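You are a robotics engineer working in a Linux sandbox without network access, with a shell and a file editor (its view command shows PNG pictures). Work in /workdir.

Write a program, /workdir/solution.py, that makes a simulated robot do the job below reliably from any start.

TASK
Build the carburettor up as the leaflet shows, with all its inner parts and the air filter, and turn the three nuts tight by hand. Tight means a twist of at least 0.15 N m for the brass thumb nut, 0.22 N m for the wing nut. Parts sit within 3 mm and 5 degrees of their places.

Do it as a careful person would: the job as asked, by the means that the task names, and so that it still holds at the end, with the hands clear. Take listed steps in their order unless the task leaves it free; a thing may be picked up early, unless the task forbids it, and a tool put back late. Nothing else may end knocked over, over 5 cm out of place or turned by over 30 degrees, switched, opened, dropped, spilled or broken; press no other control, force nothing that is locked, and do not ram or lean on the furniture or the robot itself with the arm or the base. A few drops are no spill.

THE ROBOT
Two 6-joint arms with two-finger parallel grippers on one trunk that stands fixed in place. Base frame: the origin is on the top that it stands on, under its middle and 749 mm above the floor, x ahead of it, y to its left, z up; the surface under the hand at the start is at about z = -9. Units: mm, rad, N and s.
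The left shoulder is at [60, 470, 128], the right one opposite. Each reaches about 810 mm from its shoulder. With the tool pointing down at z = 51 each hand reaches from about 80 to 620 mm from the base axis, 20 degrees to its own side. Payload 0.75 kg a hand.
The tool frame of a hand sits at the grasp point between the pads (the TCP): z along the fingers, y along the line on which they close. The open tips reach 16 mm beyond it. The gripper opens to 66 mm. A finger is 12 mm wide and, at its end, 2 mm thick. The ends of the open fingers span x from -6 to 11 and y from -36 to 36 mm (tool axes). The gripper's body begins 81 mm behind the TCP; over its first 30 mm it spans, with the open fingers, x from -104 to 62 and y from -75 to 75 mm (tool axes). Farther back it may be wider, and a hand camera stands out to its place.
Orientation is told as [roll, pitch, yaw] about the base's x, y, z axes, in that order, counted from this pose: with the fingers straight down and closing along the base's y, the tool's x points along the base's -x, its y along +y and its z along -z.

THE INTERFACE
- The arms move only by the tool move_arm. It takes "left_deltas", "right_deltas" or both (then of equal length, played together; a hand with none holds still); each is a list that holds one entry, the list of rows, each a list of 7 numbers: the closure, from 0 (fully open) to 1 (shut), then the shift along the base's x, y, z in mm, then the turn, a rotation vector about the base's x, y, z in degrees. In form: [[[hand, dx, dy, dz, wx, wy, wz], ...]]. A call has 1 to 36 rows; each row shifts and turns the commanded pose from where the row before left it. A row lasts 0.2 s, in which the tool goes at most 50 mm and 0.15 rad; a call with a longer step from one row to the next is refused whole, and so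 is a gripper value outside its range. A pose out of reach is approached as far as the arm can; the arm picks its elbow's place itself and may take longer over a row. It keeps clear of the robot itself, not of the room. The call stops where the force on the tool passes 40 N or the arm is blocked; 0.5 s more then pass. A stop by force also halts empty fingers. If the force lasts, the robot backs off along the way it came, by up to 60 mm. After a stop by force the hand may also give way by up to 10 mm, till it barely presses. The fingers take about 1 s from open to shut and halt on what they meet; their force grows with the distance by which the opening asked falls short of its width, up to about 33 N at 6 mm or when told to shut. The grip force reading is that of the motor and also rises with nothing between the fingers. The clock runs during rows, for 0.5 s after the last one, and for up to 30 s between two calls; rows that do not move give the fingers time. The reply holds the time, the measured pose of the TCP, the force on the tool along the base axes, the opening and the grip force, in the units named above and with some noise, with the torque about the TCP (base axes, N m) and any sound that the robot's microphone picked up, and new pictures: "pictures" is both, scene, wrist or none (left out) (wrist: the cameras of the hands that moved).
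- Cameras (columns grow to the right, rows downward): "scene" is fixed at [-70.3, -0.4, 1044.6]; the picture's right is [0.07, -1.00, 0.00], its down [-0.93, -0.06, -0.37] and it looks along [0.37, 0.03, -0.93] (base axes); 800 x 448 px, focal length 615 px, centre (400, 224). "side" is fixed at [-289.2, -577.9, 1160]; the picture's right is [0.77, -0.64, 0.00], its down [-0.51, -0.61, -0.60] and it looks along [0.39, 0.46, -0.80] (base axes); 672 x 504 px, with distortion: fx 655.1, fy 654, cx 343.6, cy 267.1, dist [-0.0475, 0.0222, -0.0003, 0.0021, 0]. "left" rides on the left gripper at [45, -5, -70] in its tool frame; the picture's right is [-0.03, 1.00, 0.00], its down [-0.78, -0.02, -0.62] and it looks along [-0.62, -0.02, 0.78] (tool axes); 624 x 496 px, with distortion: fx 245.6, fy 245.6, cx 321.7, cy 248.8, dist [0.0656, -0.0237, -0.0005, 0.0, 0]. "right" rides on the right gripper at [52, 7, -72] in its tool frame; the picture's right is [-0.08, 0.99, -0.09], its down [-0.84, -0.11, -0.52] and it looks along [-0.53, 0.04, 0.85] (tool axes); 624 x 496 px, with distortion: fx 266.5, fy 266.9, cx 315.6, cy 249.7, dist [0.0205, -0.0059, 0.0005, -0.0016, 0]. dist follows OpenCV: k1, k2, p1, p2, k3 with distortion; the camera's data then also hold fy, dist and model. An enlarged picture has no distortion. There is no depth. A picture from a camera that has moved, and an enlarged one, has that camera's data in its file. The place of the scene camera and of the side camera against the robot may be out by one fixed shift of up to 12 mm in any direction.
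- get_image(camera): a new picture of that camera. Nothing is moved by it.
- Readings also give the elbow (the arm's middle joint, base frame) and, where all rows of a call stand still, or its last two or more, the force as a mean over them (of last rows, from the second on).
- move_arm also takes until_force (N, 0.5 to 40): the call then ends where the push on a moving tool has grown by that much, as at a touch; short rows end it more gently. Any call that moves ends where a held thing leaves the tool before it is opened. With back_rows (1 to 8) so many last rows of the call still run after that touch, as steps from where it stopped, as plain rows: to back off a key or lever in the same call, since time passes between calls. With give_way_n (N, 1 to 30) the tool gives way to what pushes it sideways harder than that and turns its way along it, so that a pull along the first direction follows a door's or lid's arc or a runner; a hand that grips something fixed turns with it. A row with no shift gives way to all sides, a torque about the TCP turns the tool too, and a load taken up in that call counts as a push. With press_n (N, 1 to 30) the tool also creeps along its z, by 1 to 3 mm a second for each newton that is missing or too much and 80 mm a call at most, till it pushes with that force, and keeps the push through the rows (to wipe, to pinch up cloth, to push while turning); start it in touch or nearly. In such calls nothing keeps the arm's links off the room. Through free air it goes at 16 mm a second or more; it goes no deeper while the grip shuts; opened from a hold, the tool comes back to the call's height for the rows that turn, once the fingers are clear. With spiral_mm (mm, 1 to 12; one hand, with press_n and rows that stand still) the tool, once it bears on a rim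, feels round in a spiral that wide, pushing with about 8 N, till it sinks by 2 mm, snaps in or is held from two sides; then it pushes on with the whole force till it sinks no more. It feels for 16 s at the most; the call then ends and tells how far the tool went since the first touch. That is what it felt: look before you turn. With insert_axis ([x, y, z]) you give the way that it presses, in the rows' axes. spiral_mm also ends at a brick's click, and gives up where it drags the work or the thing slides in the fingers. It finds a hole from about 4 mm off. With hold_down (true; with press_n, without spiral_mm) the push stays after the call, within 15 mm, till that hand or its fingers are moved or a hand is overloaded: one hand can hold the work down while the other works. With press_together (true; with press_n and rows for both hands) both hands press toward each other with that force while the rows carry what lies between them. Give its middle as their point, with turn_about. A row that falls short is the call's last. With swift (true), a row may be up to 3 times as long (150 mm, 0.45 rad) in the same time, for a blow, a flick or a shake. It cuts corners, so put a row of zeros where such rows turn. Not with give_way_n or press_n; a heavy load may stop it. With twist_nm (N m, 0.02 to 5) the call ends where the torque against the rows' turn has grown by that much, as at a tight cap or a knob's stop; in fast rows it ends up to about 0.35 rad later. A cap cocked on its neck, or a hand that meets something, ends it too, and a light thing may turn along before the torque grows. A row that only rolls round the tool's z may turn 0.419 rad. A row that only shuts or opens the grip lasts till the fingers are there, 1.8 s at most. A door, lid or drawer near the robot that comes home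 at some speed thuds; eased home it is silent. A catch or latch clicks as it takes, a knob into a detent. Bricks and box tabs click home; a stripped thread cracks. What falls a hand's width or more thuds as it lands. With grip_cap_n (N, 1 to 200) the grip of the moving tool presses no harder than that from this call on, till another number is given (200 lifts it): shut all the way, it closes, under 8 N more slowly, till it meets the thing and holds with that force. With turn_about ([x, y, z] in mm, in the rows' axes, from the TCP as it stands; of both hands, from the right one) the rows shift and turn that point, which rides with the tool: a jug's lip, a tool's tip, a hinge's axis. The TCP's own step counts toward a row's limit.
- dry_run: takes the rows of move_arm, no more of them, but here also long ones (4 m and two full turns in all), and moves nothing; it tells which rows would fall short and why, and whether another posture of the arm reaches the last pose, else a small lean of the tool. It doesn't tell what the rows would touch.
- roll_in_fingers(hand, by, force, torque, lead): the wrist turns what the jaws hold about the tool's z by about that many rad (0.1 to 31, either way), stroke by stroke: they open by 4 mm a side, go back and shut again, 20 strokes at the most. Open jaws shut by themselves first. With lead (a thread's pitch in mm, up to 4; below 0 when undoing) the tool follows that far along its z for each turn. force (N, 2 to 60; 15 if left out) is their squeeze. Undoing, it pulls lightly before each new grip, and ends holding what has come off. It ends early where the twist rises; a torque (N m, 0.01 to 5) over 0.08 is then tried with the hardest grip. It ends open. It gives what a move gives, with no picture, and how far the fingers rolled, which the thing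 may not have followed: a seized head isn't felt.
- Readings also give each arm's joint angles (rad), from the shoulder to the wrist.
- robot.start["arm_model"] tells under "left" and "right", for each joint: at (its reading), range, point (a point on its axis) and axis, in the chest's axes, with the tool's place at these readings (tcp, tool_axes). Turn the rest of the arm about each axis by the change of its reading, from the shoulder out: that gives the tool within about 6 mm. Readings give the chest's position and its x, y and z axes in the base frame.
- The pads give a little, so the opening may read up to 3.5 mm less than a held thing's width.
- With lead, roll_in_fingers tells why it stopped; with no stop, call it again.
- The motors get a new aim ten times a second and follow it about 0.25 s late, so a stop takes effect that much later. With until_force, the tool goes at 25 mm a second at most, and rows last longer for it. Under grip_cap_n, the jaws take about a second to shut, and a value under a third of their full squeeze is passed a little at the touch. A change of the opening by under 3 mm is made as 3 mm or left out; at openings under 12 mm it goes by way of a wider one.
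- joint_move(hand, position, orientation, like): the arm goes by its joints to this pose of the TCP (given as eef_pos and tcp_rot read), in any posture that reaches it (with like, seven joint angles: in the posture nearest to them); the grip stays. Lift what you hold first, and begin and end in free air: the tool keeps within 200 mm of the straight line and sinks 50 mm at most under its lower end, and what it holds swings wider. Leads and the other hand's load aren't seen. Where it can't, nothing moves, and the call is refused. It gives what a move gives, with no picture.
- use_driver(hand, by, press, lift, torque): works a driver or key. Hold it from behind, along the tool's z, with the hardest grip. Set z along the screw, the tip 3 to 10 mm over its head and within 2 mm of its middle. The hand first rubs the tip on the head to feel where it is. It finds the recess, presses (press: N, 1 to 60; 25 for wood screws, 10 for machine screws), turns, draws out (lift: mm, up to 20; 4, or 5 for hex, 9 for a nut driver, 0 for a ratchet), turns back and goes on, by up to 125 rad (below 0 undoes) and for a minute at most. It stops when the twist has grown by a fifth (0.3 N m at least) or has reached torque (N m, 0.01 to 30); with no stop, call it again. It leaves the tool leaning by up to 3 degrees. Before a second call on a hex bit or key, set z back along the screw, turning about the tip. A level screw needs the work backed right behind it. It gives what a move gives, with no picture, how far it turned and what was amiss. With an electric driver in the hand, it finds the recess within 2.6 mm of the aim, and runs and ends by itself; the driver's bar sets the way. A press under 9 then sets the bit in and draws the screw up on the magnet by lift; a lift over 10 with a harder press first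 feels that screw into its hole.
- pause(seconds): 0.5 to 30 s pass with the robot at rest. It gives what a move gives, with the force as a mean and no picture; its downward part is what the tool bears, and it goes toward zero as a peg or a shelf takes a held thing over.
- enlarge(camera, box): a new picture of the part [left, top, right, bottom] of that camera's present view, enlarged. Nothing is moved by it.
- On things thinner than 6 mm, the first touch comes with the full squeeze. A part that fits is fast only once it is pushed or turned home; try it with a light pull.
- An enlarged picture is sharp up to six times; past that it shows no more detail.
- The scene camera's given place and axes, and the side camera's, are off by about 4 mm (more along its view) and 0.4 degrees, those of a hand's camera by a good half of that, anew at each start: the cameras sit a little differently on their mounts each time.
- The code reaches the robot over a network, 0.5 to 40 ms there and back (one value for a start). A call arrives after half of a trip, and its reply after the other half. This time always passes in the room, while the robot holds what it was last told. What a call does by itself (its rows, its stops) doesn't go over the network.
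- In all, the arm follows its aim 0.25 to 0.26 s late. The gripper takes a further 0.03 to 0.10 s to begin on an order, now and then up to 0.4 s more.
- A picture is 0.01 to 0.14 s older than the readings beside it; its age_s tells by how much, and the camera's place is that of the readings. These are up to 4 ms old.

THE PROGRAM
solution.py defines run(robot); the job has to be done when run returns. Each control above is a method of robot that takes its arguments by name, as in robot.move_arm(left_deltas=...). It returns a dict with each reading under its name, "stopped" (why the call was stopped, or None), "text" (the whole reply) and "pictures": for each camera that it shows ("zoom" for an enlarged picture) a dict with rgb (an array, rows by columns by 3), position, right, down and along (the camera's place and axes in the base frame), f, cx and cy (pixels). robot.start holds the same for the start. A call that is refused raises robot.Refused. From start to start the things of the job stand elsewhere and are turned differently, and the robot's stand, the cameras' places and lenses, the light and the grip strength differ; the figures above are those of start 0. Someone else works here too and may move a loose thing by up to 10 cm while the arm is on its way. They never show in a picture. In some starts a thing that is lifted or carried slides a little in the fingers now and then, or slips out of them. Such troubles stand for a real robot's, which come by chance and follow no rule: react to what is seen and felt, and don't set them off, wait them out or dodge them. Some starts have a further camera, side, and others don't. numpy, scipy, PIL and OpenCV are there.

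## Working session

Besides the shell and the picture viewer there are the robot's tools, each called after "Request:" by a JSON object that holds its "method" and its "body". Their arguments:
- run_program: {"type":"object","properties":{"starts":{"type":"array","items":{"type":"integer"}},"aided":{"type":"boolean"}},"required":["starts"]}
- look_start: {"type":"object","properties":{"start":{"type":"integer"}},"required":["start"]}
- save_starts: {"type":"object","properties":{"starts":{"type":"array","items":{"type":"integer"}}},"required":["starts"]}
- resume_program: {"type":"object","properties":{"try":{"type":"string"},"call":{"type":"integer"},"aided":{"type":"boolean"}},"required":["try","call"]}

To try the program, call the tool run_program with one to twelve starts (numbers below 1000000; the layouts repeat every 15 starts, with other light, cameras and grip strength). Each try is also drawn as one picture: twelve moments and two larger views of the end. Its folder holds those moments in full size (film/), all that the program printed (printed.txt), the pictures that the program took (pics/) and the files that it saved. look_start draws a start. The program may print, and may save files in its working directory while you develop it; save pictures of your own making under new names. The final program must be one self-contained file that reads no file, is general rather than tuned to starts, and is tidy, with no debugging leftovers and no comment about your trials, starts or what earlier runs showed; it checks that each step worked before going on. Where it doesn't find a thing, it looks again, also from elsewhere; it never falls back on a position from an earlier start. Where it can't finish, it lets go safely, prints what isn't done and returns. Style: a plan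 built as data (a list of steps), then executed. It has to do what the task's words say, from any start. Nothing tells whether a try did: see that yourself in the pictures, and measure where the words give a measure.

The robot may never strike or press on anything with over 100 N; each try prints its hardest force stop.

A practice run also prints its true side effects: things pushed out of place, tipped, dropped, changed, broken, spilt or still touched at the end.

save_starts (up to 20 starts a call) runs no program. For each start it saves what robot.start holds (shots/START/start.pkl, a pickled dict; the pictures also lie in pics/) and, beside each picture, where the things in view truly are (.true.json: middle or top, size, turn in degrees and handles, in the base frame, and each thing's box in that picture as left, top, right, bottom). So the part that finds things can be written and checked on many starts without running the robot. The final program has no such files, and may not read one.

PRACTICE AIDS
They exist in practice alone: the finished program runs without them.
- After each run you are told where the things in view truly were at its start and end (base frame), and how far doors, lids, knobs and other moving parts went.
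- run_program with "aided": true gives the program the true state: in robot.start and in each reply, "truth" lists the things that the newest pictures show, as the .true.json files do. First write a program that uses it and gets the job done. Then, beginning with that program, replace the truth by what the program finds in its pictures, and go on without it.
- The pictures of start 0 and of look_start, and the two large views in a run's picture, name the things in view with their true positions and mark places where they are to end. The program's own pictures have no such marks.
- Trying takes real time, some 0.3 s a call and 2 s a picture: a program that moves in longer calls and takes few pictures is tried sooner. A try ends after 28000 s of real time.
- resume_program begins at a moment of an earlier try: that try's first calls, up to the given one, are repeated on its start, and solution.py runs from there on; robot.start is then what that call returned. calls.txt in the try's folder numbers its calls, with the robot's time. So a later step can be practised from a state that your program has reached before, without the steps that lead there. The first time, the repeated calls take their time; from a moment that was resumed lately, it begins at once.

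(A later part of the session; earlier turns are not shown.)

```bash
cd /workdir && cat src/40_calibration.py src/50_arm.py src/90_plan.py dev/debug.py
```

```text
# ---------------------------------------------------------------------------------------------
# Calibration: where the body, the cameras and the hands truly are
# ---------------------------------------------------------------------------------------------

UNKNOWNS = {
    "body": [30, 30, 20, 0, 0, 0.1],
    "scale": [0.03, 0, 0, 0, 0, 0],
    **{name: [8, 8, 8, 0.006, 0.006, 0.006] for name in ("scene", "side")},
    **{side: [3, 2.5, 3.5, 0.004, 0.004, 0.004] for side in SHOULDERS},
    **{side + " joints": [0.015, 0.015, 0.015, 0.04, 0.04, 0.04] for side in SHOULDERS},
}
PLAY = 0.001
USUAL_SCALE = 0.96


@dataclass
class Sighting:
    """The body (at scale 1) or a camera's own fingers, in that camera's frame."""
    camera: str
    seen: np.ndarray
    noise: np.ndarray
    joints: np.ndarray
    moment: int
    fingers: bool
    slopes: np.ndarray = None


class Calibration:
    """Least squares over all sightings for the UNKNOWNS, with a Gaussian process for the play."""

    def __init__(self, start):
        self.mounts = {name: camera_pose(data) for name, data in start["pictures"].items()}
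        for side in SHOULDERS:
            self.mounts[side] = inverse(read_pose(start, side)) @ self.mounts[side]
        self.prior = np.concatenate(list(UNKNOWNS.values())) ** 2
        self.begin(pose())

    def begin(self, body):
        self.first_body, self.sightings = body, []
        self.state, self.spread, self.pulls = np.zeros(len(self.prior)), np.diag(self.prior), np.zeros((0, 6))

    def value(self, name, state=None):
        first = 6 * list(UNKNOWNS).index(name)
        return (self.state if state is None else state)[..., first:first + 6]

    @property
    def body(self):
        return nudged(self.first_body, self.value("body"))

    @property
    def scale(self):
        return USUAL_SCALE + self.value("scale")[0]

    def mount(self, camera):
        """A fixed camera in the base frame, a hand's camera in the tool's frame."""
        return nudged(self.mounts[camera], self.value(camera))

    def likeness(self, side, joints, moment):
        """How far each sighting shares its play with this posture at this moment."""
        return np.array([(one.camera == side) * (0.25 * (one.moment == moment) + 0.75 * np.exp(
            -norm(one.joints - joints) / 1.5 - abs(one.moment - moment) / 40)) for one in self.sightings])

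    def offsets(self, side, joints, moment):
        """True minus read joint angles."""
        play = self.likeness(side, joints, moment) @ self.pulls
        return self.value(side + " joints") + PLAY * play

    def error(self, sighting):
        camera = self.mount(sighting.camera)
        if sighting.fingers:
            return difference(camera @ sighting.seen, pose())
        if sighting.camera in SHOULDERS:
            joints = sighting.joints + self.value(sighting.camera + " joints")
            camera = tool_at(sighting.camera, joints) @ camera
        return difference(camera @ scaled(sighting.seen, self.scale), self.body)

    def play_slopes(self, sighting):
        if sighting.camera not in SHOULDERS:
            return np.zeros((6, 6))
        return self.value(sighting.camera + " joints", sighting.slopes) * PLAY

    def add(self, camera, picture, found, joints=np.zeros(6), moment=0, fingers=False):
        """Takes in a fit, unless it contradicts what is known."""
        seen = scaled(inverse(picture.frame) @ found.frame, 1 if fingers else 1 / self.scale)
        floor = [0.1] * 3 + ([0.02] * 3 if fingers else [0.002, 0.002, 0.001])
        new = Sighting(camera, seen, found.spread + np.diag(floor) ** 2, joints, moment, fingers)
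        state, error, errors = self.state, self.error(new), []
        for step in np.eye(len(state)):
            self.state = state + 1e-5 * step
            errors.append(self.error(new))
        self.state, new.slopes = state, (errors - error).T / 1e-5
        play = self.play_slopes(new)
        expected = new.slopes @ self.spread @ new.slopes.T + play @ play.T + new.noise
        self.surprise = error @ np.linalg.solve(expected, error)  #D
        if error @ np.linalg.solve(expected, error) > 45:
            return False
        self.sightings = self.sightings[:30] + self.sightings[30:][-30:] + [new]
        self.solve()
        return True

    def solve(self):
        slopes = np.vstack([one.slopes for one in self.sightings])
        play = np.vstack([self.play_slopes(one) for one in self.sightings])
        alike = [self.likeness(one.camera, one.joints, one.moment) for one in self.sightings]
        gain = (slopes * self.prior).T
        weights = np.linalg.inv(slopes @ gain + play @ play.T * np.kron(alike, np.ones((6, 6)))
                                + block_diag(*[one.noise for one in self.sightings]))
        for _ in range(3):
            errors = np.concatenate([self.error(one) for one in self.sightings])
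            pulls = weights @ (slopes @ self.state - errors)
            self.state = gain @ pulls
        self.evidence = np.linalg.slogdet(weights)[1] - pulls @ (slopes @ self.state - errors)  #D
        self.spread = np.diag(self.prior) - gain @ weights @ gain.T
        self.pulls = (play * pulls[:, None]).reshape(-1, 6, 6).sum(1)


# ---------------------------------------------------------------------------------------------
# One arm. Friction holds each joint until its command leads it by some slack, so moves are
# planned for the joints and each joint's lead is put on the side to which it has to go.
# ---------------------------------------------------------------------------------------------

SLACK = np.array([2.5, 17, 7, 2.3, 3, 2.3]) / 1000
WIDE_OPEN = 66.0
FAST, SLOW, CREEP = 34.0, 8.0, 3.0


class Mishap(Exception):
    """Something did not go as it should; the step may be tried again."""


class Arm:
    def __init__(self, robot, side, calibration):
        self.robot, self.side, self.calibration = robot, side, calibration
        self.read(robot.start)
        self.aim = read_pose(robot.start, side)
        self.closure = float(np.clip(1 - self.gap / WIDE_OPEN, 0, 1))
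        self.sag, self.slack, self.way = np.zeros(6), SLACK.copy(), np.zeros(6)
        self.moment = 0
        self.load = None

    def read(self, reply):
        self.joints = joints_for(self.side, read_pose(reply, self.side))
        self.gap = reply[self.side + "_finger_gap"]

    def offsets(self, joints):
        return self.calibration.offsets(self.side, joints, self.moment)

    @property
    def tool(self):
        """Where the tool truly is."""
        return tool_at(self.side, self.joints + self.offsets(self.joints))

    def joints_at(self, tool):
        """What the joints read when the tool truly has this pose."""
        joints = joints_for(self.side, tool)
        return joints - self.offsets(joints - self.offsets(joints))

    def after(self, reply, own_aim=False):
        """Takes in the reply to a move. A stop, or a control that aims by itself, resets the aim."""
        self.read(reply)
        self.moment += 1
        dbg_reply(self, reply)  #D
        if own_aim or reply["stopped"]:
            self.aim, self.sag, self.way = read_pose(reply, self.side), np.zeros(6), np.zeros(6)
        return reply

    def send(self, aims, **options):
        """Commands the aims one after the other, in rows that are short enough."""
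        rows = []
        for aim in aims:
            change = difference(aim, self.aim)
            for left in range(int(max(norm(change[:3]) / 48, norm(change[3:]) / 0.145)) + 1, 0, -1):
                shift, turn = (difference(aim, self.aim) / left).reshape(2, 3)
                shift, turn = shift.round(1), turn.round(4)
                rows.append([self.closure, *shift.tolist(), *(turn / DEG).tolist()])
                self.aim = nudged(self.aim, np.r_[shift, turn])
        for first in range(0, len(rows), 36):
            reply = self.robot.move_arm(**{self.side + "_deltas": [rows[first:first + 36]]}, **options)
            if self.after(reply, "press_n" in options)["stopped"]:
                break
        return reply

    def follow(self, path, careful=True, free=True):
        """Takes the joints along the path, a row for each entry. A free move touches nothing."""
        command, joints, aims = joints_for(self.side, self.aim), self.joints, []
        way, moved_at_all = self.way, np.zeros(6, bool)
        for target in path:
            moving = np.abs(target - joints) > 4e-4
            new_way = np.where(moving, np.sign(target - joints), way)
            lead = self.sag + self.slack * new_way
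            if careful and (new_way != way).any():
                aims.append(tool_at(self.side, np.where(moving, joints + lead, command)))
            command, joints = np.where(moving, target + lead, command), np.where(moving, target, joints)
            way, moved_at_all = new_way, moved_at_all | moving
            aims.append(tool_at(self.side, command))
        turned_round, self.way = careful * (way * self.way < 0), way
        reply = self.send(aims + aims[-1:])
        if reply["stopped"]:
            raise Mishap(f"the {self.side} arm was stopped: {reply['stopped']}")
        dbg("   follow", self.side[0], len(aims), "miss", difference(tool_at(self.side, self.joints), tool_at(self.side, joints))[:3], "q", 1e3 * (joints - self.joints), "way", way * moved_at_all, "slack", self.slack * 1e3, level=2)  #D
        if free:
            short = 0.75 * moved_at_all * np.clip(joints - self.joints, -0.03, 0.03)
            slack = np.clip(self.slack + turned_round * way * short / 3, 0.4 * SLACK, 1.8 * SLACK)
            self.sag, self.slack = self.sag + short - (slack - self.slack) * way, slack

    def slide(self, goal, step=SLOW, free=True):
        """Moves the tool in a straight line, by so many mm a row. Returns what is left to go."""
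        start = self.tool
        change, offsets = difference(goal, start), self.offsets(self.joints)
        count = int(max(norm(change[:3]), 150 * norm(change[3:])) / step) + 1
        self.follow([joints_for(self.side, nudged(start, change * (k + 1) / count)) - offsets
                     for k in range(count)], free=free)
        return difference(goal, tool_at(self.side, self.joints + offsets))

    def rise(self, height, step=SLOW, free=True):
        return self.slide(raised(self.tool, height), step, free)

    def run_up(self, goal):
        """A change of posture that lifts the tool off the goal and in which every joint takes part."""
        joints = joints_for(self.side, goal)

        def enough(change):
            return np.sign(change + 0.001) * np.maximum(np.abs(change), 0.007)

        change = enough(joints_for(self.side, raised(goal, 7)) - joints)
        slopes = np.array([np.cross(frame[:3, axis], apply(goal, (0, 0, 25)) - frame[:3, 3])[:2]
                           for frame, (_, axis) in zip(link_frames(self.side, joints), LINKS)]).T
        change[3:5] -= np.linalg.solve(slopes[:, 3:5], slopes @ change)
        return enough(change)

    def settle(self, goal, within):
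        """Brings the tool to the goal. Short steps stick, so each try starts afresh from above."""
        target, back = self.joints_at(goal), self.run_up(goal)
        if norm(difference(goal, self.tool)[:3]) > 15:
            self.slide(raised(goal, 7), 1.5 * SLOW)
        for attempt in range(5):
            self.follow([target + share * back for share in (1, 1, 0.66, 0.33, 0)])
            left = difference(tool_at(self.side, target), tool_at(self.side, self.joints))
            if max(norm(left[:2]), abs(left[2]) / 3) < within * (1 + attempt / 4):
                break
        dbg("  settled", attempt + 1, left[:3], level=2)  #D

    def open_to(self, gap):
        self.closure = float(np.clip(1 - gap / WIDE_OPEN, 0, 1))
        self.send([self.aim])

    def shut(self, squeeze):
        self.closure = 1.0
        self.send([self.aim] * 3, grip_cap_n=squeeze)


PLAN = [
    Step(CHOKE, upright(23, -25, -26), entry=0),
    Step(CHOKE, upright(-23, -25, -26), entry=0),
    Step(BOOSTER, upright(23, -25, -1), entry=4),
    Step(BOOSTER, upright(-23, -25, -1), entry=4),
    Step(EMULSION, upright(12, 1, -25.6), entry=0),
    Step(EMULSION, upright(-12, 1, -25.6), entry=0),
    Step(SPRING, upright(53, -9, -26), entry=0),
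    Step(PLUNGER, upright(53, -9, -10), entry=0),
    Step(STRAINER, upright(-53, -9, -26), entry=0),
    Step(FLOAT, upright(0, 29, -26), entry=0),
    Step(GASKET, upright(0, 0, 0), entry=25.7),
    Step(COVER, upright(0, 0, 1.6), entry=25.7),
    Step(THUMB_NUT, upright(57, 34, 14.6), entry=25.7),
    Step(THUMB_NUT, upright(-57, 34, 14.6), entry=25.7),
    Step(FILTER, upright(0, -25, 19.6), entry=25.6),
    Step(LID, upright(0, -25, 53.6), entry=77.6),
    Step(WING_NUT, upright(0, -25, 70.6), entry=77.6),
]


def run(robot):
    job = Job(robot)
    dbg_resume(job)  #D
    job.get_ready()
    for step in PLAN:
        if dbg_step(job, step): continue  #D
        job.carry_out(step)


import time as _time
np.set_printoptions(precision=2, suppress=True, linewidth=220)
_S = dict(n=0, t=0.0, calls=0, log=None)
def dbg(*a, level=1):
    text = " ".join(f"{x:.2f}" if isinstance(x, (float, np.floating)) else str(x) for x in a)
    text = text.replace("np.float64", "").replace("array", "")
    lead = len(text) - len(text.lstrip())
    text = text[:lead] + " ".join(text.split())
    if _S["log"] is None: _S["log"] = open("log.txt", "w")
    _S["log"].write(f"{level}|{_S['calls']}|{text}\n"); _S["log"].flush()
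def dbg_reply(arm, r):
    _S["t"] = r["time_s"]
    known = ("time_s", "left_", "right_", "chest", "left joints", "right joints")
    extra = [l for l in r["text"].splitlines() if l.strip() and not l.startswith(known)]
    dbg("    reply", arm.side[0], "F", r[arm.side + "_force"], "T", r[arm.side + "_ft_torque"], "gap", arm.gap, r[arm.side + "_grasp_force"], level=3)
    if r["stopped"] or extra: dbg("    TEXT", r["stopped"], extra, level=1 if r["stopped"] or len(extra) > 1 else 3)
def dbg_pic(p, items, txt="", level=1):
    m = p.rgb[:, :, ::-1].copy()
    m[::2, ::2][p.masked[::2, ::2] > 0] = (90, 0, 90)
    for i, (s, f) in enumerate(items):
        P, _, w = s.edges(f, p)
        for u, ww in zip(p.project(P), w):
            if abs(u).max() < 5000: cv2.circle(m, tuple((u * 16).round().astype(int).tolist()), 12, [(0, 0, 255), (255, 255, 0), (255, 0, 255)][i % 3], -1, cv2.LINE_AA, 4)
    _S["n"] += 1
    t = f"{_S['n']} " + " ".join(txt.split())
    cv2.putText(m, t, (4, 16), 0, .55, (0, 0, 0), 3); cv2.putText(m, t, (4, 16), 0, .55, (0, 255, 255), 1)
    cv2.imwrite("d%03d.jpg" % _S["n"], m, [cv2.IMWRITE_JPEG_QUALITY, 85])
    dbg("  pic", t, level=level)
def dbg_resume(job):
    job.bench.seated = [(s.kind, s.seat) for s in PLAN[:FIRST]]
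    for side, aim in AIMS.items(): job.bench.arms[side].aim = pose(aim[:3], aim[3:])
def dbg_step(job, step):
    k = [s is step for s in PLAN].index(True)
    if k == LAST + 1 or FIRST <= k <= LAST:
        dbg(f"STEP {k} {step.kind.name} t={_S['t']:.0f} cpu={_time.process_time():.0f}")
        dbg("AIMS", {s: np.round(difference(a.aim, pose()), 5).tolist() for s, a in job.bench.arms.items()}, level=3)
    return not FIRST <= k <= LAST
class _Counted:
    def __init__(s, robot): s.robot, s.start, s.Refused = robot, robot.start, robot.Refused
    def __getattr__(s, name):
        def call(**k):
            _S["calls"] += 1
            return getattr(s.robot, name)(**k)
        return call
_run = run
def run(robot):
    import traceback
    robot = _Counted(robot)
    if "left" not in robot.start.get("pictures", {}) or "scene" not in robot.start["pictures"]:
        robot.start = dict(robot.start, pictures={})
        for c in ("scene", "side", "left", "right"):
            try:
                r = robot.get_image(camera=c); robot.start = dict(r, pictures={**robot.start["pictures"], c: r["pictures"][c]})
            except Exception as e: pass
    try: _run(robot)
    except Exception: dbg("CRASH", traceback.format_exc()[-900:]); print(traceback.format_exc()[-600:])
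    dbg(f"END t={_S['t']:.0f} cpu={_time.process_time():.0f}")
```

```bash
cd /workdir && cat src/70_planning.py src/80_job.py
```

```text
# ---------------------------------------------------------------------------------------------
# Planning: how to hold a part, where to look from and which way to go
# ---------------------------------------------------------------------------------------------

NEVER = np.inf
TILTS = np.array([0, -10, 10, -20, 20, -28, 28, -36, 36]) * DEG


def strain(side, tool):
    """The cost of a posture: it grows towards the ends of the joints and of the reach."""
    joints = joints_for(side, tool)
    margin = np.minimum(joints - JOINT_RANGE[0], JOINT_RANGE[1] - joints).min()
    span = norm(apply(tool, (0, 0, -199.8)) - SHOULDERS[side])
    if margin < 0.06 or span > 596:
        return NEVER
    return max(0, 0.25 - margin) * 12 + max(0, span - 555) / 15 + 0.05 * joints[5] ** 2 + 0.3 * joints[3] ** 2


def clearance(bench, obstacles, tools, gap, load=None):
    """The least distance, over these poses, of the hand and its load from obstacles and bench."""
    near = Hand(gap).finger_skin
    if load:
        near = np.r_[near, apply(load.frame, bench.solid(load.kind).skin)]
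    points = np.r_[near, Hand.CAMERA, Hand.BODY]
    margins = np.tile(np.where(np.arange(len(points)) < len(near), 0.0, 8.0), len(tools))
    points = np.concatenate([apply(tool, points) for tool in tools])
    distances = [solid.distance(frame, points) for solid, frame in obstacles]
    return (np.min(distances + [points[:, 2] - bench.level + 8], axis=0) - margins).min()


def crowding(distance, enough):
    return NEVER if distance < 0 else 3 * max(0, 1 - distance / enough) ** 2


def cheapest(options, further_cost):
    """The best of the (cost, option) pairs, once the costly further cost is added."""
    best = (NEVER, None)
    for cost, option in sorted(options, key=itemgetter(0)):
        if cost >= best[0]:
            break
        best = min(best, (cost + further_cost(option), option), key=itemgetter(0))
    return best


def holds(kind, scale):
    """The ways to hold a part: cost, grip and the tool's pose in the part's frame."""
    tip = pose((0 if kind.twist else -3.4, 0, -16))
    for grip in kind.grips:
        centred = grip.x == grip.y == 0 and kind.turns % 2 == 0
        for flip in (0,) if centred else (0, np.pi):
            for tilt in TILTS:
                pinch = scaled(upright(grip.x, grip.y, grip.z, grip.yaw + flip), scale)
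                yield (grip.cost + 2 * abs(tilt), grip,
                       raised(pinch, 5 * abs(np.sin(tilt))) @ pose(turn=(0, tilt, 0)) @ FINGERS_DOWN @ tip)


def all_ways(frame, turns):
    return [frame @ upright(yaw=2 * np.pi * k / turns) for k in range(turns)]


def hover_height(bench, kind, grip):
    """How far above its grip the open hand is clear of a part."""
    return bench.solid(kind).skin[:, 2].max() - grip.z * bench.scale + 22


def plan_pick(bench, arm, thing, grip, hold):
    """Cost and pose of the tool for taking the thing with this hold."""
    gap, above = grip.width * bench.scale + 2 * grip.room, hover_height(bench, thing.kind, grip)
    obstacles = bench.obstacles(arm, but=thing)[:-1]
    tools = [frame @ hold for frame in all_ways(thing.frame, thing.kind.turns)]
    return cheapest(
        [(max(strain(arm.side, tool), strain(arm.side, raised(tool, above + 30))), tool) for tool in tools],
        lambda tool: crowding(clearance(bench, obstacles, [tool, raised(tool, above)], gap) + 2, 14))


def release_height(bench, obstacles, tool, gap):
    """How far above this pose the fingers have to let go, and their clearance there."""
    for height in np.arange(0, 24, 2.0):
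        distance = clearance(bench, obstacles, [raised(tool, height)], gap)
        if distance > 1.5:
            return height, distance
    return NEVER, 0.0


def plan_place(bench, arm, kind, grip, hold, step):
    """Cost and pose of the part, among those that look the same, for seating it with this hold."""
    gap, above = grip.width * bench.scale + RELEASE, step.depth * bench.scale + 30
    obstacles = bench.obstacles(arm)[:-1]
    if kind.twist and lean_of(hold @ FINGERS_DOWN) > 8 * DEG:
        return NEVER, None

    def further_cost(frame):
        height, distance = release_height(bench, obstacles, frame @ hold, gap)
        return height / 2 + crowding(distance, 6)

    return cheapest([(max(strain(arm.side, frame @ hold), strain(arm.side, raised(frame @ hold, above))), frame)
                     for frame in all_ways(bench.placed(step.seat), kind.turns)], further_cost)


def plan_grasp(bench, thing, onward_cost):
    """The best arm, grip and pose of the tool; onward_cost(arm, grip, hold) rates what follows."""
    best = (NEVER, None)
    for cost, grip, hold in sorted(holds(thing.kind, bench.scale), key=itemgetter(0)):
        for arm in bench.arms.values():
            picking, tool = plan_pick(bench, arm, thing, grip, hold) if cost < best[0] else (NEVER, None)
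            if cost + picking < best[0]:
                best = min(best, (cost + picking + onward_cost(arm, grip, hold), (arm, grip, tool)), key=itemgetter(0))
    dbg("  plan", thing.kind.name, best[0], *((best[1][0].side, joints_for(best[1][0].side, best[1][2]), "tilt", lean_of(best[1][2] @ FINGERS_DOWN) / DEG) if best[1] else ()))  #D
    return best[1]


def viewpoint(point, heading, back, up, tilt):
    """The tool's pose with its camera so far behind and above the point, facing along heading."""
    return upright(*point, heading) @ pose((-back, 0, up), (0, -tilt, 0)) @ FINGERS_DOWN @ pose((-50, 0, 70))


def heading_to(side, point):
    return np.arctan2(*(point - SHOULDERS[side])[1::-1])


def joint_path(side, corners):
    """Rows of joint angles along the straight pieces between these postures."""
    path = []
    for first, last in zip(corners, corners[1:]):
        tools = [tool_at(side, joints) for joints in np.linspace(first, last, 5)]
        changes = np.array([difference(b, a) for a, b in zip(tools, tools[1:])])
        rows = max(norm(changes[:, :3], axis=1).sum() / FAST, norm(changes[:, 3:], axis=1).sum() / 0.13)
        path += list(np.linspace(first, last, int(rows) + 2)[1:])
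    return path


def lifted(side, joints, height, inward):
    """The posture with the tool at least so high and drawn towards the shoulder, or None."""
    tool = tool_at(side, joints)
    outward = unit((tool[:3, 3] - SHOULDERS[side]) * (1, 1, 0))
    for shift in np.r_[0, 20, -20, 40, -40, 70, -70, 100, -100] + inward:
        moved_tool = pose(-shift * outward) @ raised(tool, max(0.0, height - tool[2, 3]))
        if strain(side, moved_tool) < NEVER:
            return joints_for(side, moved_tool)
    return None


def plan_route(bench, arm, goal):
    """The clearance and the joint path of a way up, across and down to the goal."""
    first, last = arm.joints + arm.offsets(arm.joints), joints_for(arm.side, goal)
    obstacles = bench.obstacles(arm)

    def room(postures):
        return clearance(bench, obstacles, [tool_at(arm.side, one) for one in postures], arm.gap, arm.load)

    at_ends = min(room([first]), room([last]), 12) - 3
    far = norm(goal[:2, 3] - arm.tool[:2, 3]) > 40
    best = (-NEVER, None)
    for inward in 0, 100, 200, -100:
        for height in 0, 100, 130, 160, 200, 250, 300:
            over = [lifted(arm.side, one, bench.level + max(height, 100 * far), inward) for one in (first, last)]
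            up = [lifted(arm.side, one, bench.level + max(height, 100 * far), 0) for one in (first, last)]
            if any(one is None for one in over + up):
                continue
            across = [up[0], *over, up[1]] if inward else over
            spare = room(joint_path(arm.side, across) + across[:1]) - (22 if far else at_ends)
            path = joint_path(arm.side, [first, *across, last])
            if spare > best[0]:
                best = max(best, (min(spare, room(path) - at_ends), path), key=itemgetter(0))
            if best[0] >= 0:
                return best
    return best


def travel(bench, arm, goal):
    spare, path = plan_route(bench, arm, goal)
    dbg("  travel", arm.side, goal[:3, 3], "spare", spare, "rows", len(path or ()), level=2 if spare >= 0 else 1)  #D
    if spare < -14:
        raise Mishap(f"the {arm.side} arm has no free way")
    offsets = np.linspace(arm.offsets(arm.joints), path[-1] - arm.joints_at(goal), len(path))
    arm.follow(path - offsets, careful=False)


# ---------------------------------------------------------------------------------------------
# The job
# ---------------------------------------------------------------------------------------------

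RELEASE = 8.0
PARKED = {"left": upright(300, 660, 290, 0.6) @ FINGERS_DOWN, "right": upright(300, -640, 290, -0.6) @ FINGERS_DOWN}


@dataclass
class Step:
    """A part, its seat on the body and the level at which it begins to enter, at scale 1."""
    kind: Kind
    seat: np.ndarray
    entry: float

    @property
    def depth(self):
        return self.entry - self.seat[2, 3]


def correction(kind, goal, frame):
    """The least change that makes a part at frame look as it would at goal."""
    lean = turn_between(frame[:3, 2], goal[:3, 2])
    spin = yaw_of(inverse(nudged(frame, np.r_[0, 0, 0, lean])) @ goal)
    spin = 0 if kind.turns == ROUND else wrap(spin * kind.turns) / kind.turns
    return np.r_[goal[:3, 3] - frame[:3, 3], lean + spin * goal[:3, 2]]


class Job:
    def __init__(self, robot):
        self.robot, self.bench = robot, Bench(robot)

    # Getting ready

    def park(self, arm):
        if norm(difference(PARKED[arm.side], arm.tool)) > 40:
            travel(self.bench, arm, PARKED[arm.side])

    def get_ready(self):
        bench = self.bench
        for arm in bench.arms.values():
            arm.follow(joint_path(arm.side, [arm.joints, lifted(arm.side, arm.joints, 290, 0),
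                                             joints_for(arm.side, PARKED[arm.side])]), careful=False)
        pictures = {camera: bench.overview(camera) for camera in bench.fixed}
        if not bench.find_body(pictures.values()):
            raise Mishap("the carburettor's body is not in sight")
        for camera in bench.fixed:
            bench.look_at_body(camera, bench.body[:3, 3], 100, doubt=12)
        bench.find_leaflet(pictures.values())
        for arm in bench.arms.values():
            self.calibrate(arm)
            self.park(arm)
        dbg("calibrated", bench.body[:3, 3], yaw_of(bench.body) / DEG, "scale", 100 * bench.scale, "level", bench.level, len(bench.calibration.sightings), *[bench.calibration.value(s + " joints") / DEG for s in SHOULDERS])  #D
        for camera, picture in pictures.items():
            picture.frame = bench.camera_frame(camera)
        bench.find_leaflet(pictures.values())
        bench.take_stock(list(pictures.values()))

    def calibrate(self, arm):
        """Looks at the body from several sides, and at the fingers against it."""
        bench, fingers = self.bench, 0
        arm.open_to(WIDE_OPEN)
        for k, (turn, back, up, tilt) in enumerate(CALIBRATION_VIEWS):
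            point = bench.body[:3, 3]
            heading = heading_to(arm.side, point)
            tools = [upright(*point, heading) @ pose(turn=(0, -lean, 0)) @ viewpoint((0, 0, 0), turn, back, up, tilt)
                     for lean in np.arange(0, 0.9, 0.1)]
            tools = [tool for tool in tools if strain(arm.side, tool) < 3
                     and clearance(bench, bench.obstacles(arm), [tool], WIDE_OPEN) > 25]
            if not tools:
                continue
            travel(bench, arm, tools[0])
            bench.look_at_body(arm.side, point, 110 if k < 2 else 85, doubt=(18, 12, 8, 5, 5)[k])
            if fingers < 2:
                fingers += bench.look_at_fingers(arm)

    # Taking a part

    def inspect(self, arm, thing, radius):
        """Measures a loose thing with a hand's camera, and tells whether it is there."""
        bench, solid = self.bench, self.bench.solid(thing.kind)
        picture = bench.look(arm.side, bench.middle(thing), solid.radius + radius + 8)
        others = [(bench.solid(one.kind), one.frame) for one in bench.loose if one.kind is RACK]
        turns = [0] if thing.kind.turns == ROUND else np.arange(-2, 3) * min(0.4, 0.3 * radius / solid.radius)
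        found = locate(solid, [thing.frame @ upright(yaw=turn) for turn in turns], [picture], radius,
                       [radius, radius, 1.5, 0.02, 0.02, 0.3], others, step=max(1.0, radius / 10))
        dbg_pic(picture, [(solid, found.frame)], f"inspect {thing.kind.name} {found.support:.2f} {difference(found.frame, thing.frame) * [1, 1, 1, 57, 57, 57]}")  #D
        if found.support > 0.4:
            thing.frame = found.frame
        return found.support > 0.4

    def pick(self, thing, onward_cost):
        bench, kind = self.bench, thing.kind
        plan = plan_grasp(bench, thing, onward_cost)
        if not plan:
            raise Mishap(f"no hand can take the {kind.name}")
        arm, grip, tool = plan
        width, above = grip.width * bench.scale, hover_height(bench, kind, grip)
        self.make_way(arm, [tool, raised(tool, 100)])
        arm.closure = max(0.0, 1 - (width + 30) / WIDE_OPEN)
        travel(bench, arm, raised(tool, above + 25))
        for radius, height in (12, above - 8), (3, 0):
            before = thing.frame
            if not self.inspect(arm, thing, radius):
                raise Mishap(f"the {kind.name} is not where it was")
            tool = nudged(before, correction(kind, thing.frame, before)) @ inverse(before) @ tool
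            if height:
                arm.settle(raised(tool, height), 1.5)
        arm.open_to(width + 2 * grip.room)
        arm.settle(tool, 0.5)
        held = Thing(kind, inverse(arm.tool) @ thing.frame, grip=grip)
        dbg("  at grip", arm.side, apply(inverse(arm.tool), tool[:3, 3]), level=2)  #D
        arm.shut(kind.squeeze)
        dbg("  shut", arm.gap, "of", width)  #D
        bench.loose.remove(thing)
        arm.load = held
        arm.rise(25)
        if not width - 4.5 < arm.gap < width + 2.5:
            raise Mishap(f"the fingers missed the {kind.name}")
        return arm

    # Seating a part

    def make_way(self, arm, tools):
        other = self.bench.other(arm)
        if clearance(self.bench, [(BULK, other.tool)], [raised(tool, 30) for tool in tools], WIDE_OPEN) < 30:
            self.park(other)

    def post_watcher(self, arm, point, tools):
        """Has the other hand look at the point from the side, clear of these poses of the tool."""
        bench, watcher = self.bench, self.bench.other(arm)
        obstacles = bench.obstacles(watcher) + [(BULK, tool) for tool in tools]
        heading = heading_to(watcher.side, point)
        options = [(abs(turn) + back / 100 + up / 100 - tilt, viewpoint(point, heading + turn, back, up, tilt))
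                   for turn in (0, 0.3, -0.3, 0.6, -0.6) for back in (250, 280, 310, 350)
                   for up in (120, 160) for tilt in (0.1, 0.35, 0.6)]
        ahead = apply(inverse(bench.camera_frame(watcher.side)), point)
        if norm(ahead[:2]) < 0.3 * ahead[2] and ahead[2] < 380:
            options.append((0, watcher.tool))
        cost, tool = cheapest([(cost + strain(watcher.side, tool), tool) for cost, tool in options],
                              lambda tool: crowding(clearance(bench, obstacles, [tool], WIDE_OPEN) - 20, 20))
        dbg("  watcher", cost, tool[:3, 3] if cost < NEVER else "", level=2)  #D
        if cost == NEVER:
            self.park(watcher)
            return [arm.side] + bench.fixed
        if norm(difference(tool, watcher.tool)) > 1:
            watcher.closure = 0.0
            travel(bench, watcher, tool)
        return [arm.side, watcher.side]

    def measure_load(self, arm, cameras, radius):
        """Where the held part is, from pictures that show it together with the body."""
        bench, load = self.bench, arm.load
        solid, frame = bench.solid(load.kind), arm.tool @ load.frame
        pictures = bench.looks_at_body(cameras, frame[:3, 3], solid.radius + 25, [(solid, frame)])
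        if not pictures:
            raise Mishap("the body is hidden")
        frame = arm.tool @ load.frame
        found = locate(solid, [frame], pictures, radius, [radius] * 3 + [0.06, 0.06, 0.1], [bench.assembly],
                       rise=radius, step=0.7)
        for picture in pictures: dbg_pic(picture, [(solid, found.frame), bench.assembly], f"load {found.support:.2f} {difference(found.frame, frame) * [1, 1, 1, 57, 57, 57]}", level=2)  #D
        if found.support < 0.35:
            raise Mishap(f"the {load.kind.name} is not in the fingers as it was")
        load.frame, load.likeness = inverse(arm.tool) @ found.frame, found.support
        return found.frame

    def line_up(self, arm, cameras, goal):
        """Brings the held part to the goal, just above its seat."""
        kind, size = arm.load.kind, self.bench.solid(arm.load.kind).radius
        for attempt in range(8):
            frame = self.measure_load(arm, cameras, 2 if attempt else 5)
            change = correction(kind, goal, frame)
            dbg("  line up", change * [1, 1, 1, 57, 57, 57], "support", arm.load.likeness)  #D
            aside = norm(change[:2]) + abs(change[5]) * size / kind.turns ** 2
            if max(aside, abs(change[2]) / 5, 20 * norm(change[3:5])) < 0.35 + attempt / 20:
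                break
            arm.settle(nudged(frame, change) @ inverse(arm.load.frame), 0.25)

    def insert(self, arm, step):
        bench, load = self.bench, arm.load
        kind, width = load.kind, load.grip.width * bench.scale
        seat = plan_place(bench, arm, kind, load.grip, inverse(load.frame), step)[1]
        tool, depth = seat @ inverse(load.frame), step.depth * bench.scale
        on_body = inverse(bench.body) @ seat
        cameras = self.post_watcher(arm, raised(seat, depth)[:3, 3], [tool, raised(tool, depth + 40)])
        travel(bench, arm, raised(tool, depth + 35))
        arm.slide(raised(tool, depth + 14))
        self.line_up(arm, cameras, raised(bench.body @ on_body, depth + 4))
        tool = bench.body @ on_body @ inverse(load.frame)
        tool = raised(arm.tool, tool[2, 3] - arm.tool[2, 3])
        short = release_height(bench, [bench.assembly], tool, width + RELEASE)[0]
        for height in sorted({max(short, depth - 4), short}, reverse=True):
            left = arm.slide(raised(tool, height), CREEP, free=False)
            dbg("  down to", height, "left", left * [1, 1, 1, 57, 57, 57])  #D
        frame = self.measure_load(arm, cameras, 5)  #D
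        dbg("  before release", correction(kind, bench.placed(step.seat), frame) * [1, 1, 1, 57, 57, 57], load.likeness)  #D
        arm.load = None
        arm.open_to(width + RELEASE)
        arm.rise(hover_height(bench, kind, load.grip))
        arm.open_to(WIDE_OPEN)
        self.check_seat(cameras, step)
        bench.seated.append((kind, step.seat))

    def check_seat(self, cameras, step):
        bench, solid = self.bench, self.bench.solid(step.kind)
        pictures = bench.looks_at_body(cameras, raised(bench.placed(step.seat), step.depth)[:3, 3], solid.radius + 25)
        seat = bench.placed(step.seat)
        found = locate(solid, [raised(seat, k) for k in np.arange(-4, step.depth + 2, 2)], pictures, 1, [1, 1, 5, 0.03, 0.03, 0.1], [bench.assembly])
        for picture in pictures: dbg_pic(picture, [(solid, found.frame)], f"seat {found.support:.2f} {correction(step.kind, found.frame, seat) * [1, 1, 1, 57, 57, 57]}")  #D

    def carry_out(self, step):
        bench, kind = self.bench, step.kind
        thing = max((one for one in bench.loose if one.kind is kind), key=lambda one: one.likeness)
        arm = self.pick(thing, lambda arm, grip, hold: plan_place(bench, arm, kind, grip, hold, step)[0])
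        self.insert(arm, step)


CALIBRATION_VIEWS = [(0, 130, 200, 0.3), (0, 45, 190, 0), (1.3, 45, 180, 0), (-1.3, 45, 180, 0), (0.7, 130, 150, 0.45)]
```

```bash
cd /workdir && cat src/60_bench.py src/35_search.py
```

```text
# ---------------------------------------------------------------------------------------------
# The bench: what stands where, and the looks that tell it
# ---------------------------------------------------------------------------------------------

SURE, POSSIBLE = 0.55, 0.25
STOCK = {FILTER: 1, LID: 1, GASKET: 1, COVER: 1, RACK: 1, BOOSTER: 2, CHOKE: 2, STRAINER: 1,
         THUMB_NUT: 2, FLOAT: 1, WING_NUT: 1}
POLE = Solid([tube(-20, 45, 55), tube(0, 700, 32)])
ARM_BASE = Solid([Prism(-20, 12, Outline(150, 102, x=-48)), tube(0, 85, 72), tube(0, 170, 50)])
BULK = Solid([Prism(-200, -81, Outline(83, 75, x=-21)), Prism(-100, -56, Outline(24, 34, x=60)),
              Prism(-81, 16, Outline(22, 50, x=4))])


@dataclass(eq=False)
class Thing:
    """A loose part; the frame of one that is held is given in the tool's frame."""
    kind: Kind
    frame: np.ndarray
    likeness: float = 1.0
    grip: Grip = None


class Bench:
    def __init__(self, robot):
        self.robot = robot
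        self.lenses = robot.start["pictures"]
        self.fixed = [name for name in ("scene", "side") if name in self.lenses]
        self.calibration = Calibration(robot.start)
        self.arms = {side: Arm(robot, side, self.calibration) for side in SHOULDERS}
        self.loose, self.seated, self.leaflet, self.solids = [], [], [], {}
        self.fixtures = [(POLE, pose())] + [(ARM_BASE, upright(*place[:2])) for place in SHOULDERS.values()]

    @property
    def body(self):
        return self.calibration.body

    @property
    def scale(self):
        return round(self.calibration.scale, 3)

    @property
    def level(self):
        return self.body[2, 3] - BODY.levels[0] * self.scale

    def solid(self, kind):
        if (kind, self.scale) not in self.solids:
            self.solids[kind, self.scale] = Solid(kind.prisms, self.scale)
        return self.solids[kind, self.scale]

    @property
    def assembly(self):
        """The body with the parts that are seated, and its pose."""
        parts = [prism for kind, seat in self.seated for prism in moved(kind.prisms, seat)]
        return Solid(BODY.prisms + parts, self.scale), self.body

    def placed(self, seat):
        return self.body @ scaled(seat, self.scale)

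    def middle(self, thing):
        return apply(thing.frame, self.solid(thing.kind).middle)

    def other(self, arm):
        return next(one for one in self.arms.values() if one is not arm)

    def obstacles(self, arm, but=None):
        things = [(self.solid(one.kind), one.frame) for one in self.loose if one is not but]
        return things + self.fixtures + self.leaflet + [self.assembly, (BULK, self.other(arm).tool)]

    # Pictures

    def camera_frame(self, camera):
        mount = self.calibration.mount(camera)
        return self.arms[camera].tool @ mount if camera in self.arms else mount

    def enlarged(self, camera, corner, size):
        box = np.rint(np.r_[corner, corner + size]).astype(int).tolist()
        return self.robot.enlarge(camera=camera, box=box)["pictures"]["zoom"]

    def without_hands(self, picture):
        for arm in self.arms.values():
            for finger in apply(arm.tool, Hand(arm.gap).fingers):
                for section in range(3):
                    picture.mask(finger[section:section + 2].reshape(-1, 3))
        return picture

    def look(self, camera, point, radius):
        """An enlarged picture of what lies within the radius of the point."""
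        whole = Picture(self.lenses[camera], self.camera_frame(camera))
        size = whole.size * np.clip(2 * radius * whole.pixels_per_mm(point) / whole.size[1], 1 / 6, 1)
        corner = np.clip(whole.project(point) - size / 2, 0, whole.size - size)
        return self.without_hands(Picture(self.enlarged(camera, corner, size), self.camera_frame(camera)))

    def overview(self, camera):
        """All that the camera sees, in one sharp picture."""
        size = np.array(self.lenses[camera]["rgb"].shape[1::-1])
        corners = (lattice((0.5, 0.5), (0.5, 0.5)) + 0.5) * (size - size / 2.8)
        whole = self.enlarged(camera, 0 * size, size)
        tiles = [self.enlarged(camera, corner, size / 2.8) for corner in corners]
        return self.without_hands(Picture(stitched(whole, tiles), self.camera_frame(camera)))

    def look_at_body(self, camera, point, radius, doubt=1.5, others=()):
        """A look whose camera pose is taken from the body in it; None if that isn't made out."""
        picture, (solid, body) = self.look(camera, point, radius), self.assembly
        doubts = [doubt] * 3 + [doubt / 200] * 3
        frames = [body @ upright(yaw=yaw) for yaw, in lattice((doubt / 140, 0.04))]
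        found = locate(solid, frames, [picture], 2 * doubt, doubts, others, step=max(1.0, doubt / 6))
        for reach in (8, 5, 3) if doubt > 3 else ():
            again = fit(solid, found.frame, [picture], doubts, reach, others)
            found = again if again.support > found.support - 0.02 else found
        dbg_pic(picture, [(solid, found.frame)], f"{camera} body {found.support:.2f} {difference(found.frame, body) * [1, 1, 1, 57, 57, 57]}", level=2)  #D
        if found.support < 0.35:
            return None
        arm = self.arms.get(camera)
        if found.support > 0.6:
            self.calibration.add(camera, picture, found, *((arm.joints, arm.moment) if arm else ()))
            if self.calibration.surprise > 25: dbg("  surprise", camera, self.calibration.surprise)  #D
        picture.from_body = inverse(found.frame) @ picture.frame
        return picture

    def looks_at_body(self, cameras, point, radius, others=()):
        pictures = [self.look_at_body(camera, point, radius, others=others) for camera in cameras]
        pictures = [picture for picture in pictures if picture]
        for picture in pictures:
            picture.frame = self.body @ picture.from_body
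        return pictures

    def look_at_fingers(self, arm):
        """Ties a hand's camera to its fingers."""
        picture = self.look(arm.side, apply(arm.tool, (3, 0, 4)), 40)
        picture.masked[:] = 0
        found = locate(Hand(arm.gap), [arm.tool], [picture], 5, [3] * 3 + [0.004] * 3, rise=6)
        dbg_pic(picture, [(Hand(arm.gap), found.frame)], f"fingers {found.support:.2f} {apply(inverse(arm.tool), found.frame[:3, 3])}")  #D
        return found.support > 0.45 and self.calibration.add(arm.side, picture, found, fingers=True)

    # Finding things

    def find_body(self, pictures):
        area = at_height(lattice((300, 2.5), (400, 2.5)) + (250, 0), -5)
        found = [one for picture in pictures for one in candidates(picture, BODY, USUAL_SCALE, area, 12)]
        score, frame = max(found, key=itemgetter(0), default=(0, None))
        dbg("body", score, frame[:3, 3], yaw_of(frame) / DEG)  #D
        if score > 0.35:
            self.calibration.begin(upright(*frame[:3, 3], yaw_of(frame)))
        return score > 0.35

    def find_leaflet(self, pictures):
        """The leaflet stands behind the body and leans back; its foot is where the paper begins."""
        xs, ys, feet = np.arange(-400, 400, 5.0), np.arange(140, 400, 5.0), []
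        ground = raised(self.body, self.level - self.body[2, 3])
        grid = apply(ground, np.stack(np.meshgrid(xs, ys, [0]), -1))
        for picture in pictures:
            paper = np.uint8(picture.share(grid, "paper") > 0.5)
            paper = cv2.morphologyEx(paper, cv2.MORPH_OPEN, np.ones((1, 41)), borderValue=0)
            rows = np.flatnonzero(paper.any(1))
            if len(rows) and rows[0] > 4:
                feet.append((ys[rows[0]] - 5, *xs[paper[rows[0]:rows[0] + 4].any(0)][[0, -1]]))
        if feet:
            foot, left, right = max(feet, key=lambda one: min(one[2] - one[1], 380) - one[0])
            board = Prism(0, 300, Outline((right - left) / 2 + 10, 60, y=60))
            self.leaflet = [(Solid([board]), ground @ pose(((left + right) / 2, foot, 0), (-20 * DEG, 0, 0)))]
        dbg("leaflet", feet)  #D

    def free_area(self, picture):
        """Points on the bench within reach that the picture shows."""
        area = at_height(lattice((400, 2.5), (640, 2.5)) + (200, 0), self.level)
        area = area[np.min([norm(area - place, axis=1) for place in SHOULDERS.values()], axis=0) < 640]
        area = area[picture.cells(picture.project(area))[2] & (norm(area[:, :2], axis=1) > 55)]
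        for solid, frame in [(Solid([Prism(-60, 0, DECK)], self.scale), self.body)] + self.leaflet:
            area = area[~solid.hides(frame, picture, area + (0, 0, 20))]
        return area

    def survey(self, pictures, kind, areas):
        """Where the pictures may show parts of this kind that aren't known yet, likeliest first."""
        found = []
        for picture, area in zip(pictures, areas):
            for thing in self.loose:
                if thing.likeness > SURE:
                    corner = self.solid(thing.kind).skin.max(0) - self.solid(thing.kind).middle
                    local = apply(inverse(thing.frame), area) - self.solid(thing.kind).middle
                    area = area[Outline(*corner[:2], corner[:2].min()).distance(local) > 2]
            found += [Thing(kind, frame, score) for score, frame in candidates(picture, kind, self.scale, area)]
        places = np.array([self.middle(thing) for thing in found])
        best = peaks([thing.likeness - POSSIBLE for thing in found], places, 6, self.solid(kind).radius)
        return [found[k] for k in best]

    def take_stock(self, pictures):
        areas = [self.free_area(picture) for picture in pictures]
        for kind, count in STOCK.items():
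            found = self.survey(pictures, kind, areas)
            dbg(kind.name, [(round(t.likeness, 2), self.middle(t).round()) for t in found[:count + 1]])  #D
            self.loose += found[:count]
            if kind is RACK and found:
                self.loose += [Thing(part, found[0].frame @ scaled(slot, self.scale)) for part, slot in RACK_SLOTS]
        for picture in pictures: dbg_pic(picture, [(self.solid(t.kind), t.frame) for t in self.loose] + self.fixtures + self.leaflet, "stock")  #D


def ways_round(kind, step):
    """Turns about z that together show a part of this kind every way round."""
    whole = 2 * np.pi / kind.turns
    return [upright(yaw=yaw) for yaw in ([0] if kind.turns == ROUND else np.arange(0, whole, step))]


def on_bench(picture, middles, radius):
    """How much of a ring around each point shows the bench's green."""
    return picture.share(middles[..., None, :] + at_height(circle(0.25).samples()[1], 0) * radius, "green")


def likeness(kind, solid, found, picture):
    """How far a fit looks like this kind, by its edges, its colour and its surroundings."""
    plain = edge_scores(solid, found.frame, np.zeros((1, 3)), picture, 1.0)[0]
    share = picture.share(apply(found.frame, solid.core), kind.colours)
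    around = on_bench(picture, apply(found.frame, solid.middle), solid.radius + 6)
    return (found.support + plain) / 2 * min(1.0, 0.4 + share) * min(1.0, 0.7 + around)


def marks_in(picture, kind, mark, places, count):
    """The places at which the picture is most like the kind's round mark."""
    shares = picture.share(places[:, None] + mark.core[spread_over(len(mark.core), 8)], kind.colours)
    if kind.twin_marks:
        shares[:] = 1
    places, shares = places[shares > 0.35], shares[shares > 0.35]
    if not kind.twin_marks:
        shares *= np.minimum(1, 0.25 + on_bench(picture, places + mark.middle, mark.radius + 12))
    patches = np.rint(places[:, :2] / (0.2 * picture.eye[2])) @ (1, 1000)
    scores = np.zeros(len(places))
    for patch in np.unique(patches):
        some = patches == patch
        middle = places[some].mean(0)
        scores[some] = edge_scores(mark, pose(middle), places[some] - middle, picture, 2.5)
    return places[peaks((scores + 0.1) * np.minimum(1, 0.2 + shares), places, count, 10 + kind.mark_play)]


def candidates(picture, kind, scale, area, count=8):
    """Where the picture may show this kind standing on the area's points: (likeness, pose)."""
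    solid, mark = Solid(kind.prisms, scale), Solid(kind.mark or kind.prisms, scale)
    places = area + (0, 0, kind.levels[0] * scale) - mark.middle * (1, 1, 0)
    places = places[picture.cells(picture.project(places + mark.middle))[2]]
    step = np.clip(solid.radius / 25, 1.5, 3)
    shifts = lattice((kind.mark_play, step), (kind.mark_play, step), (0, 1))
    pivots = [pose(-mark.middle * (side, 1, 1)) for side in (1, -1)[:1 + kind.twin_marks]]
    for place in marks_in(picture, kind, mark, places, count):
        frames = [pose(place + mark.middle) @ turn @ pivot
                  for turn in ways_round(kind, 3 * step / solid.radius) for pivot in pivots]
        scores = np.array([edge_scores(solid, frame, shifts, picture, 1.7 * step) for frame in frames])
        starts = [raised(pose(shifts[scores[k].argmax()]) @ frames[k], (level - kind.levels[0]) * scale)
                  for k in np.argsort(-scores.max(1))[:3] for level in kind.levels]
        fits = [fit(solid, start, [picture], [9, 9, 2, 0.02, 0.02, 0.1], 3 * step) for start in starts]
        yield max(((likeness(kind, solid, one, picture), one.frame) for one in fits), key=itemgetter(0))


def stitched(whole, tiles):
    """One sharp picture from a whole view and enlarged pieces of it, each with its own exposure."""
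    zoom = tiles[0]["f"] / whole["f"]
    canvas = cv2.resize(np.ascontiguousarray(whole["rgb"], np.uint8), None, fx=zoom, fy=zoom)
    for tile in tiles:
        k = tiles[0]["f"] / tile["f"]
        corner = zoom * np.array([whole["cx"], whole["cy"]]) - k * np.array([tile["cx"], tile["cy"]])
        left, top = np.ceil(np.maximum(corner, 0)).astype(int)
        height, width = (k * np.array(tile["rgb"].shape[:2])).astype(int) - 2
        piece = canvas[top:top + height, left:left + width]
        shift = corner - (left, top) + (k - 1) / 2
        sharp = cv2.warpAffine(np.float32(tile["rgb"]), np.c_[k * np.eye(2), shift], piece.shape[1::-1],
                               borderMode=cv2.BORDER_REPLICATE)
        gain = (cv2.blur(np.float32(piece), (81, 81)) + 1) / (cv2.blur(sharp, (81, 81)) + 1)
        piece[:] = np.clip(sharp * gain, 0, 255)
    return {"rgb": canvas, **{key: zoom * whole[key] for key in ("f", "cx", "cy")}}
```

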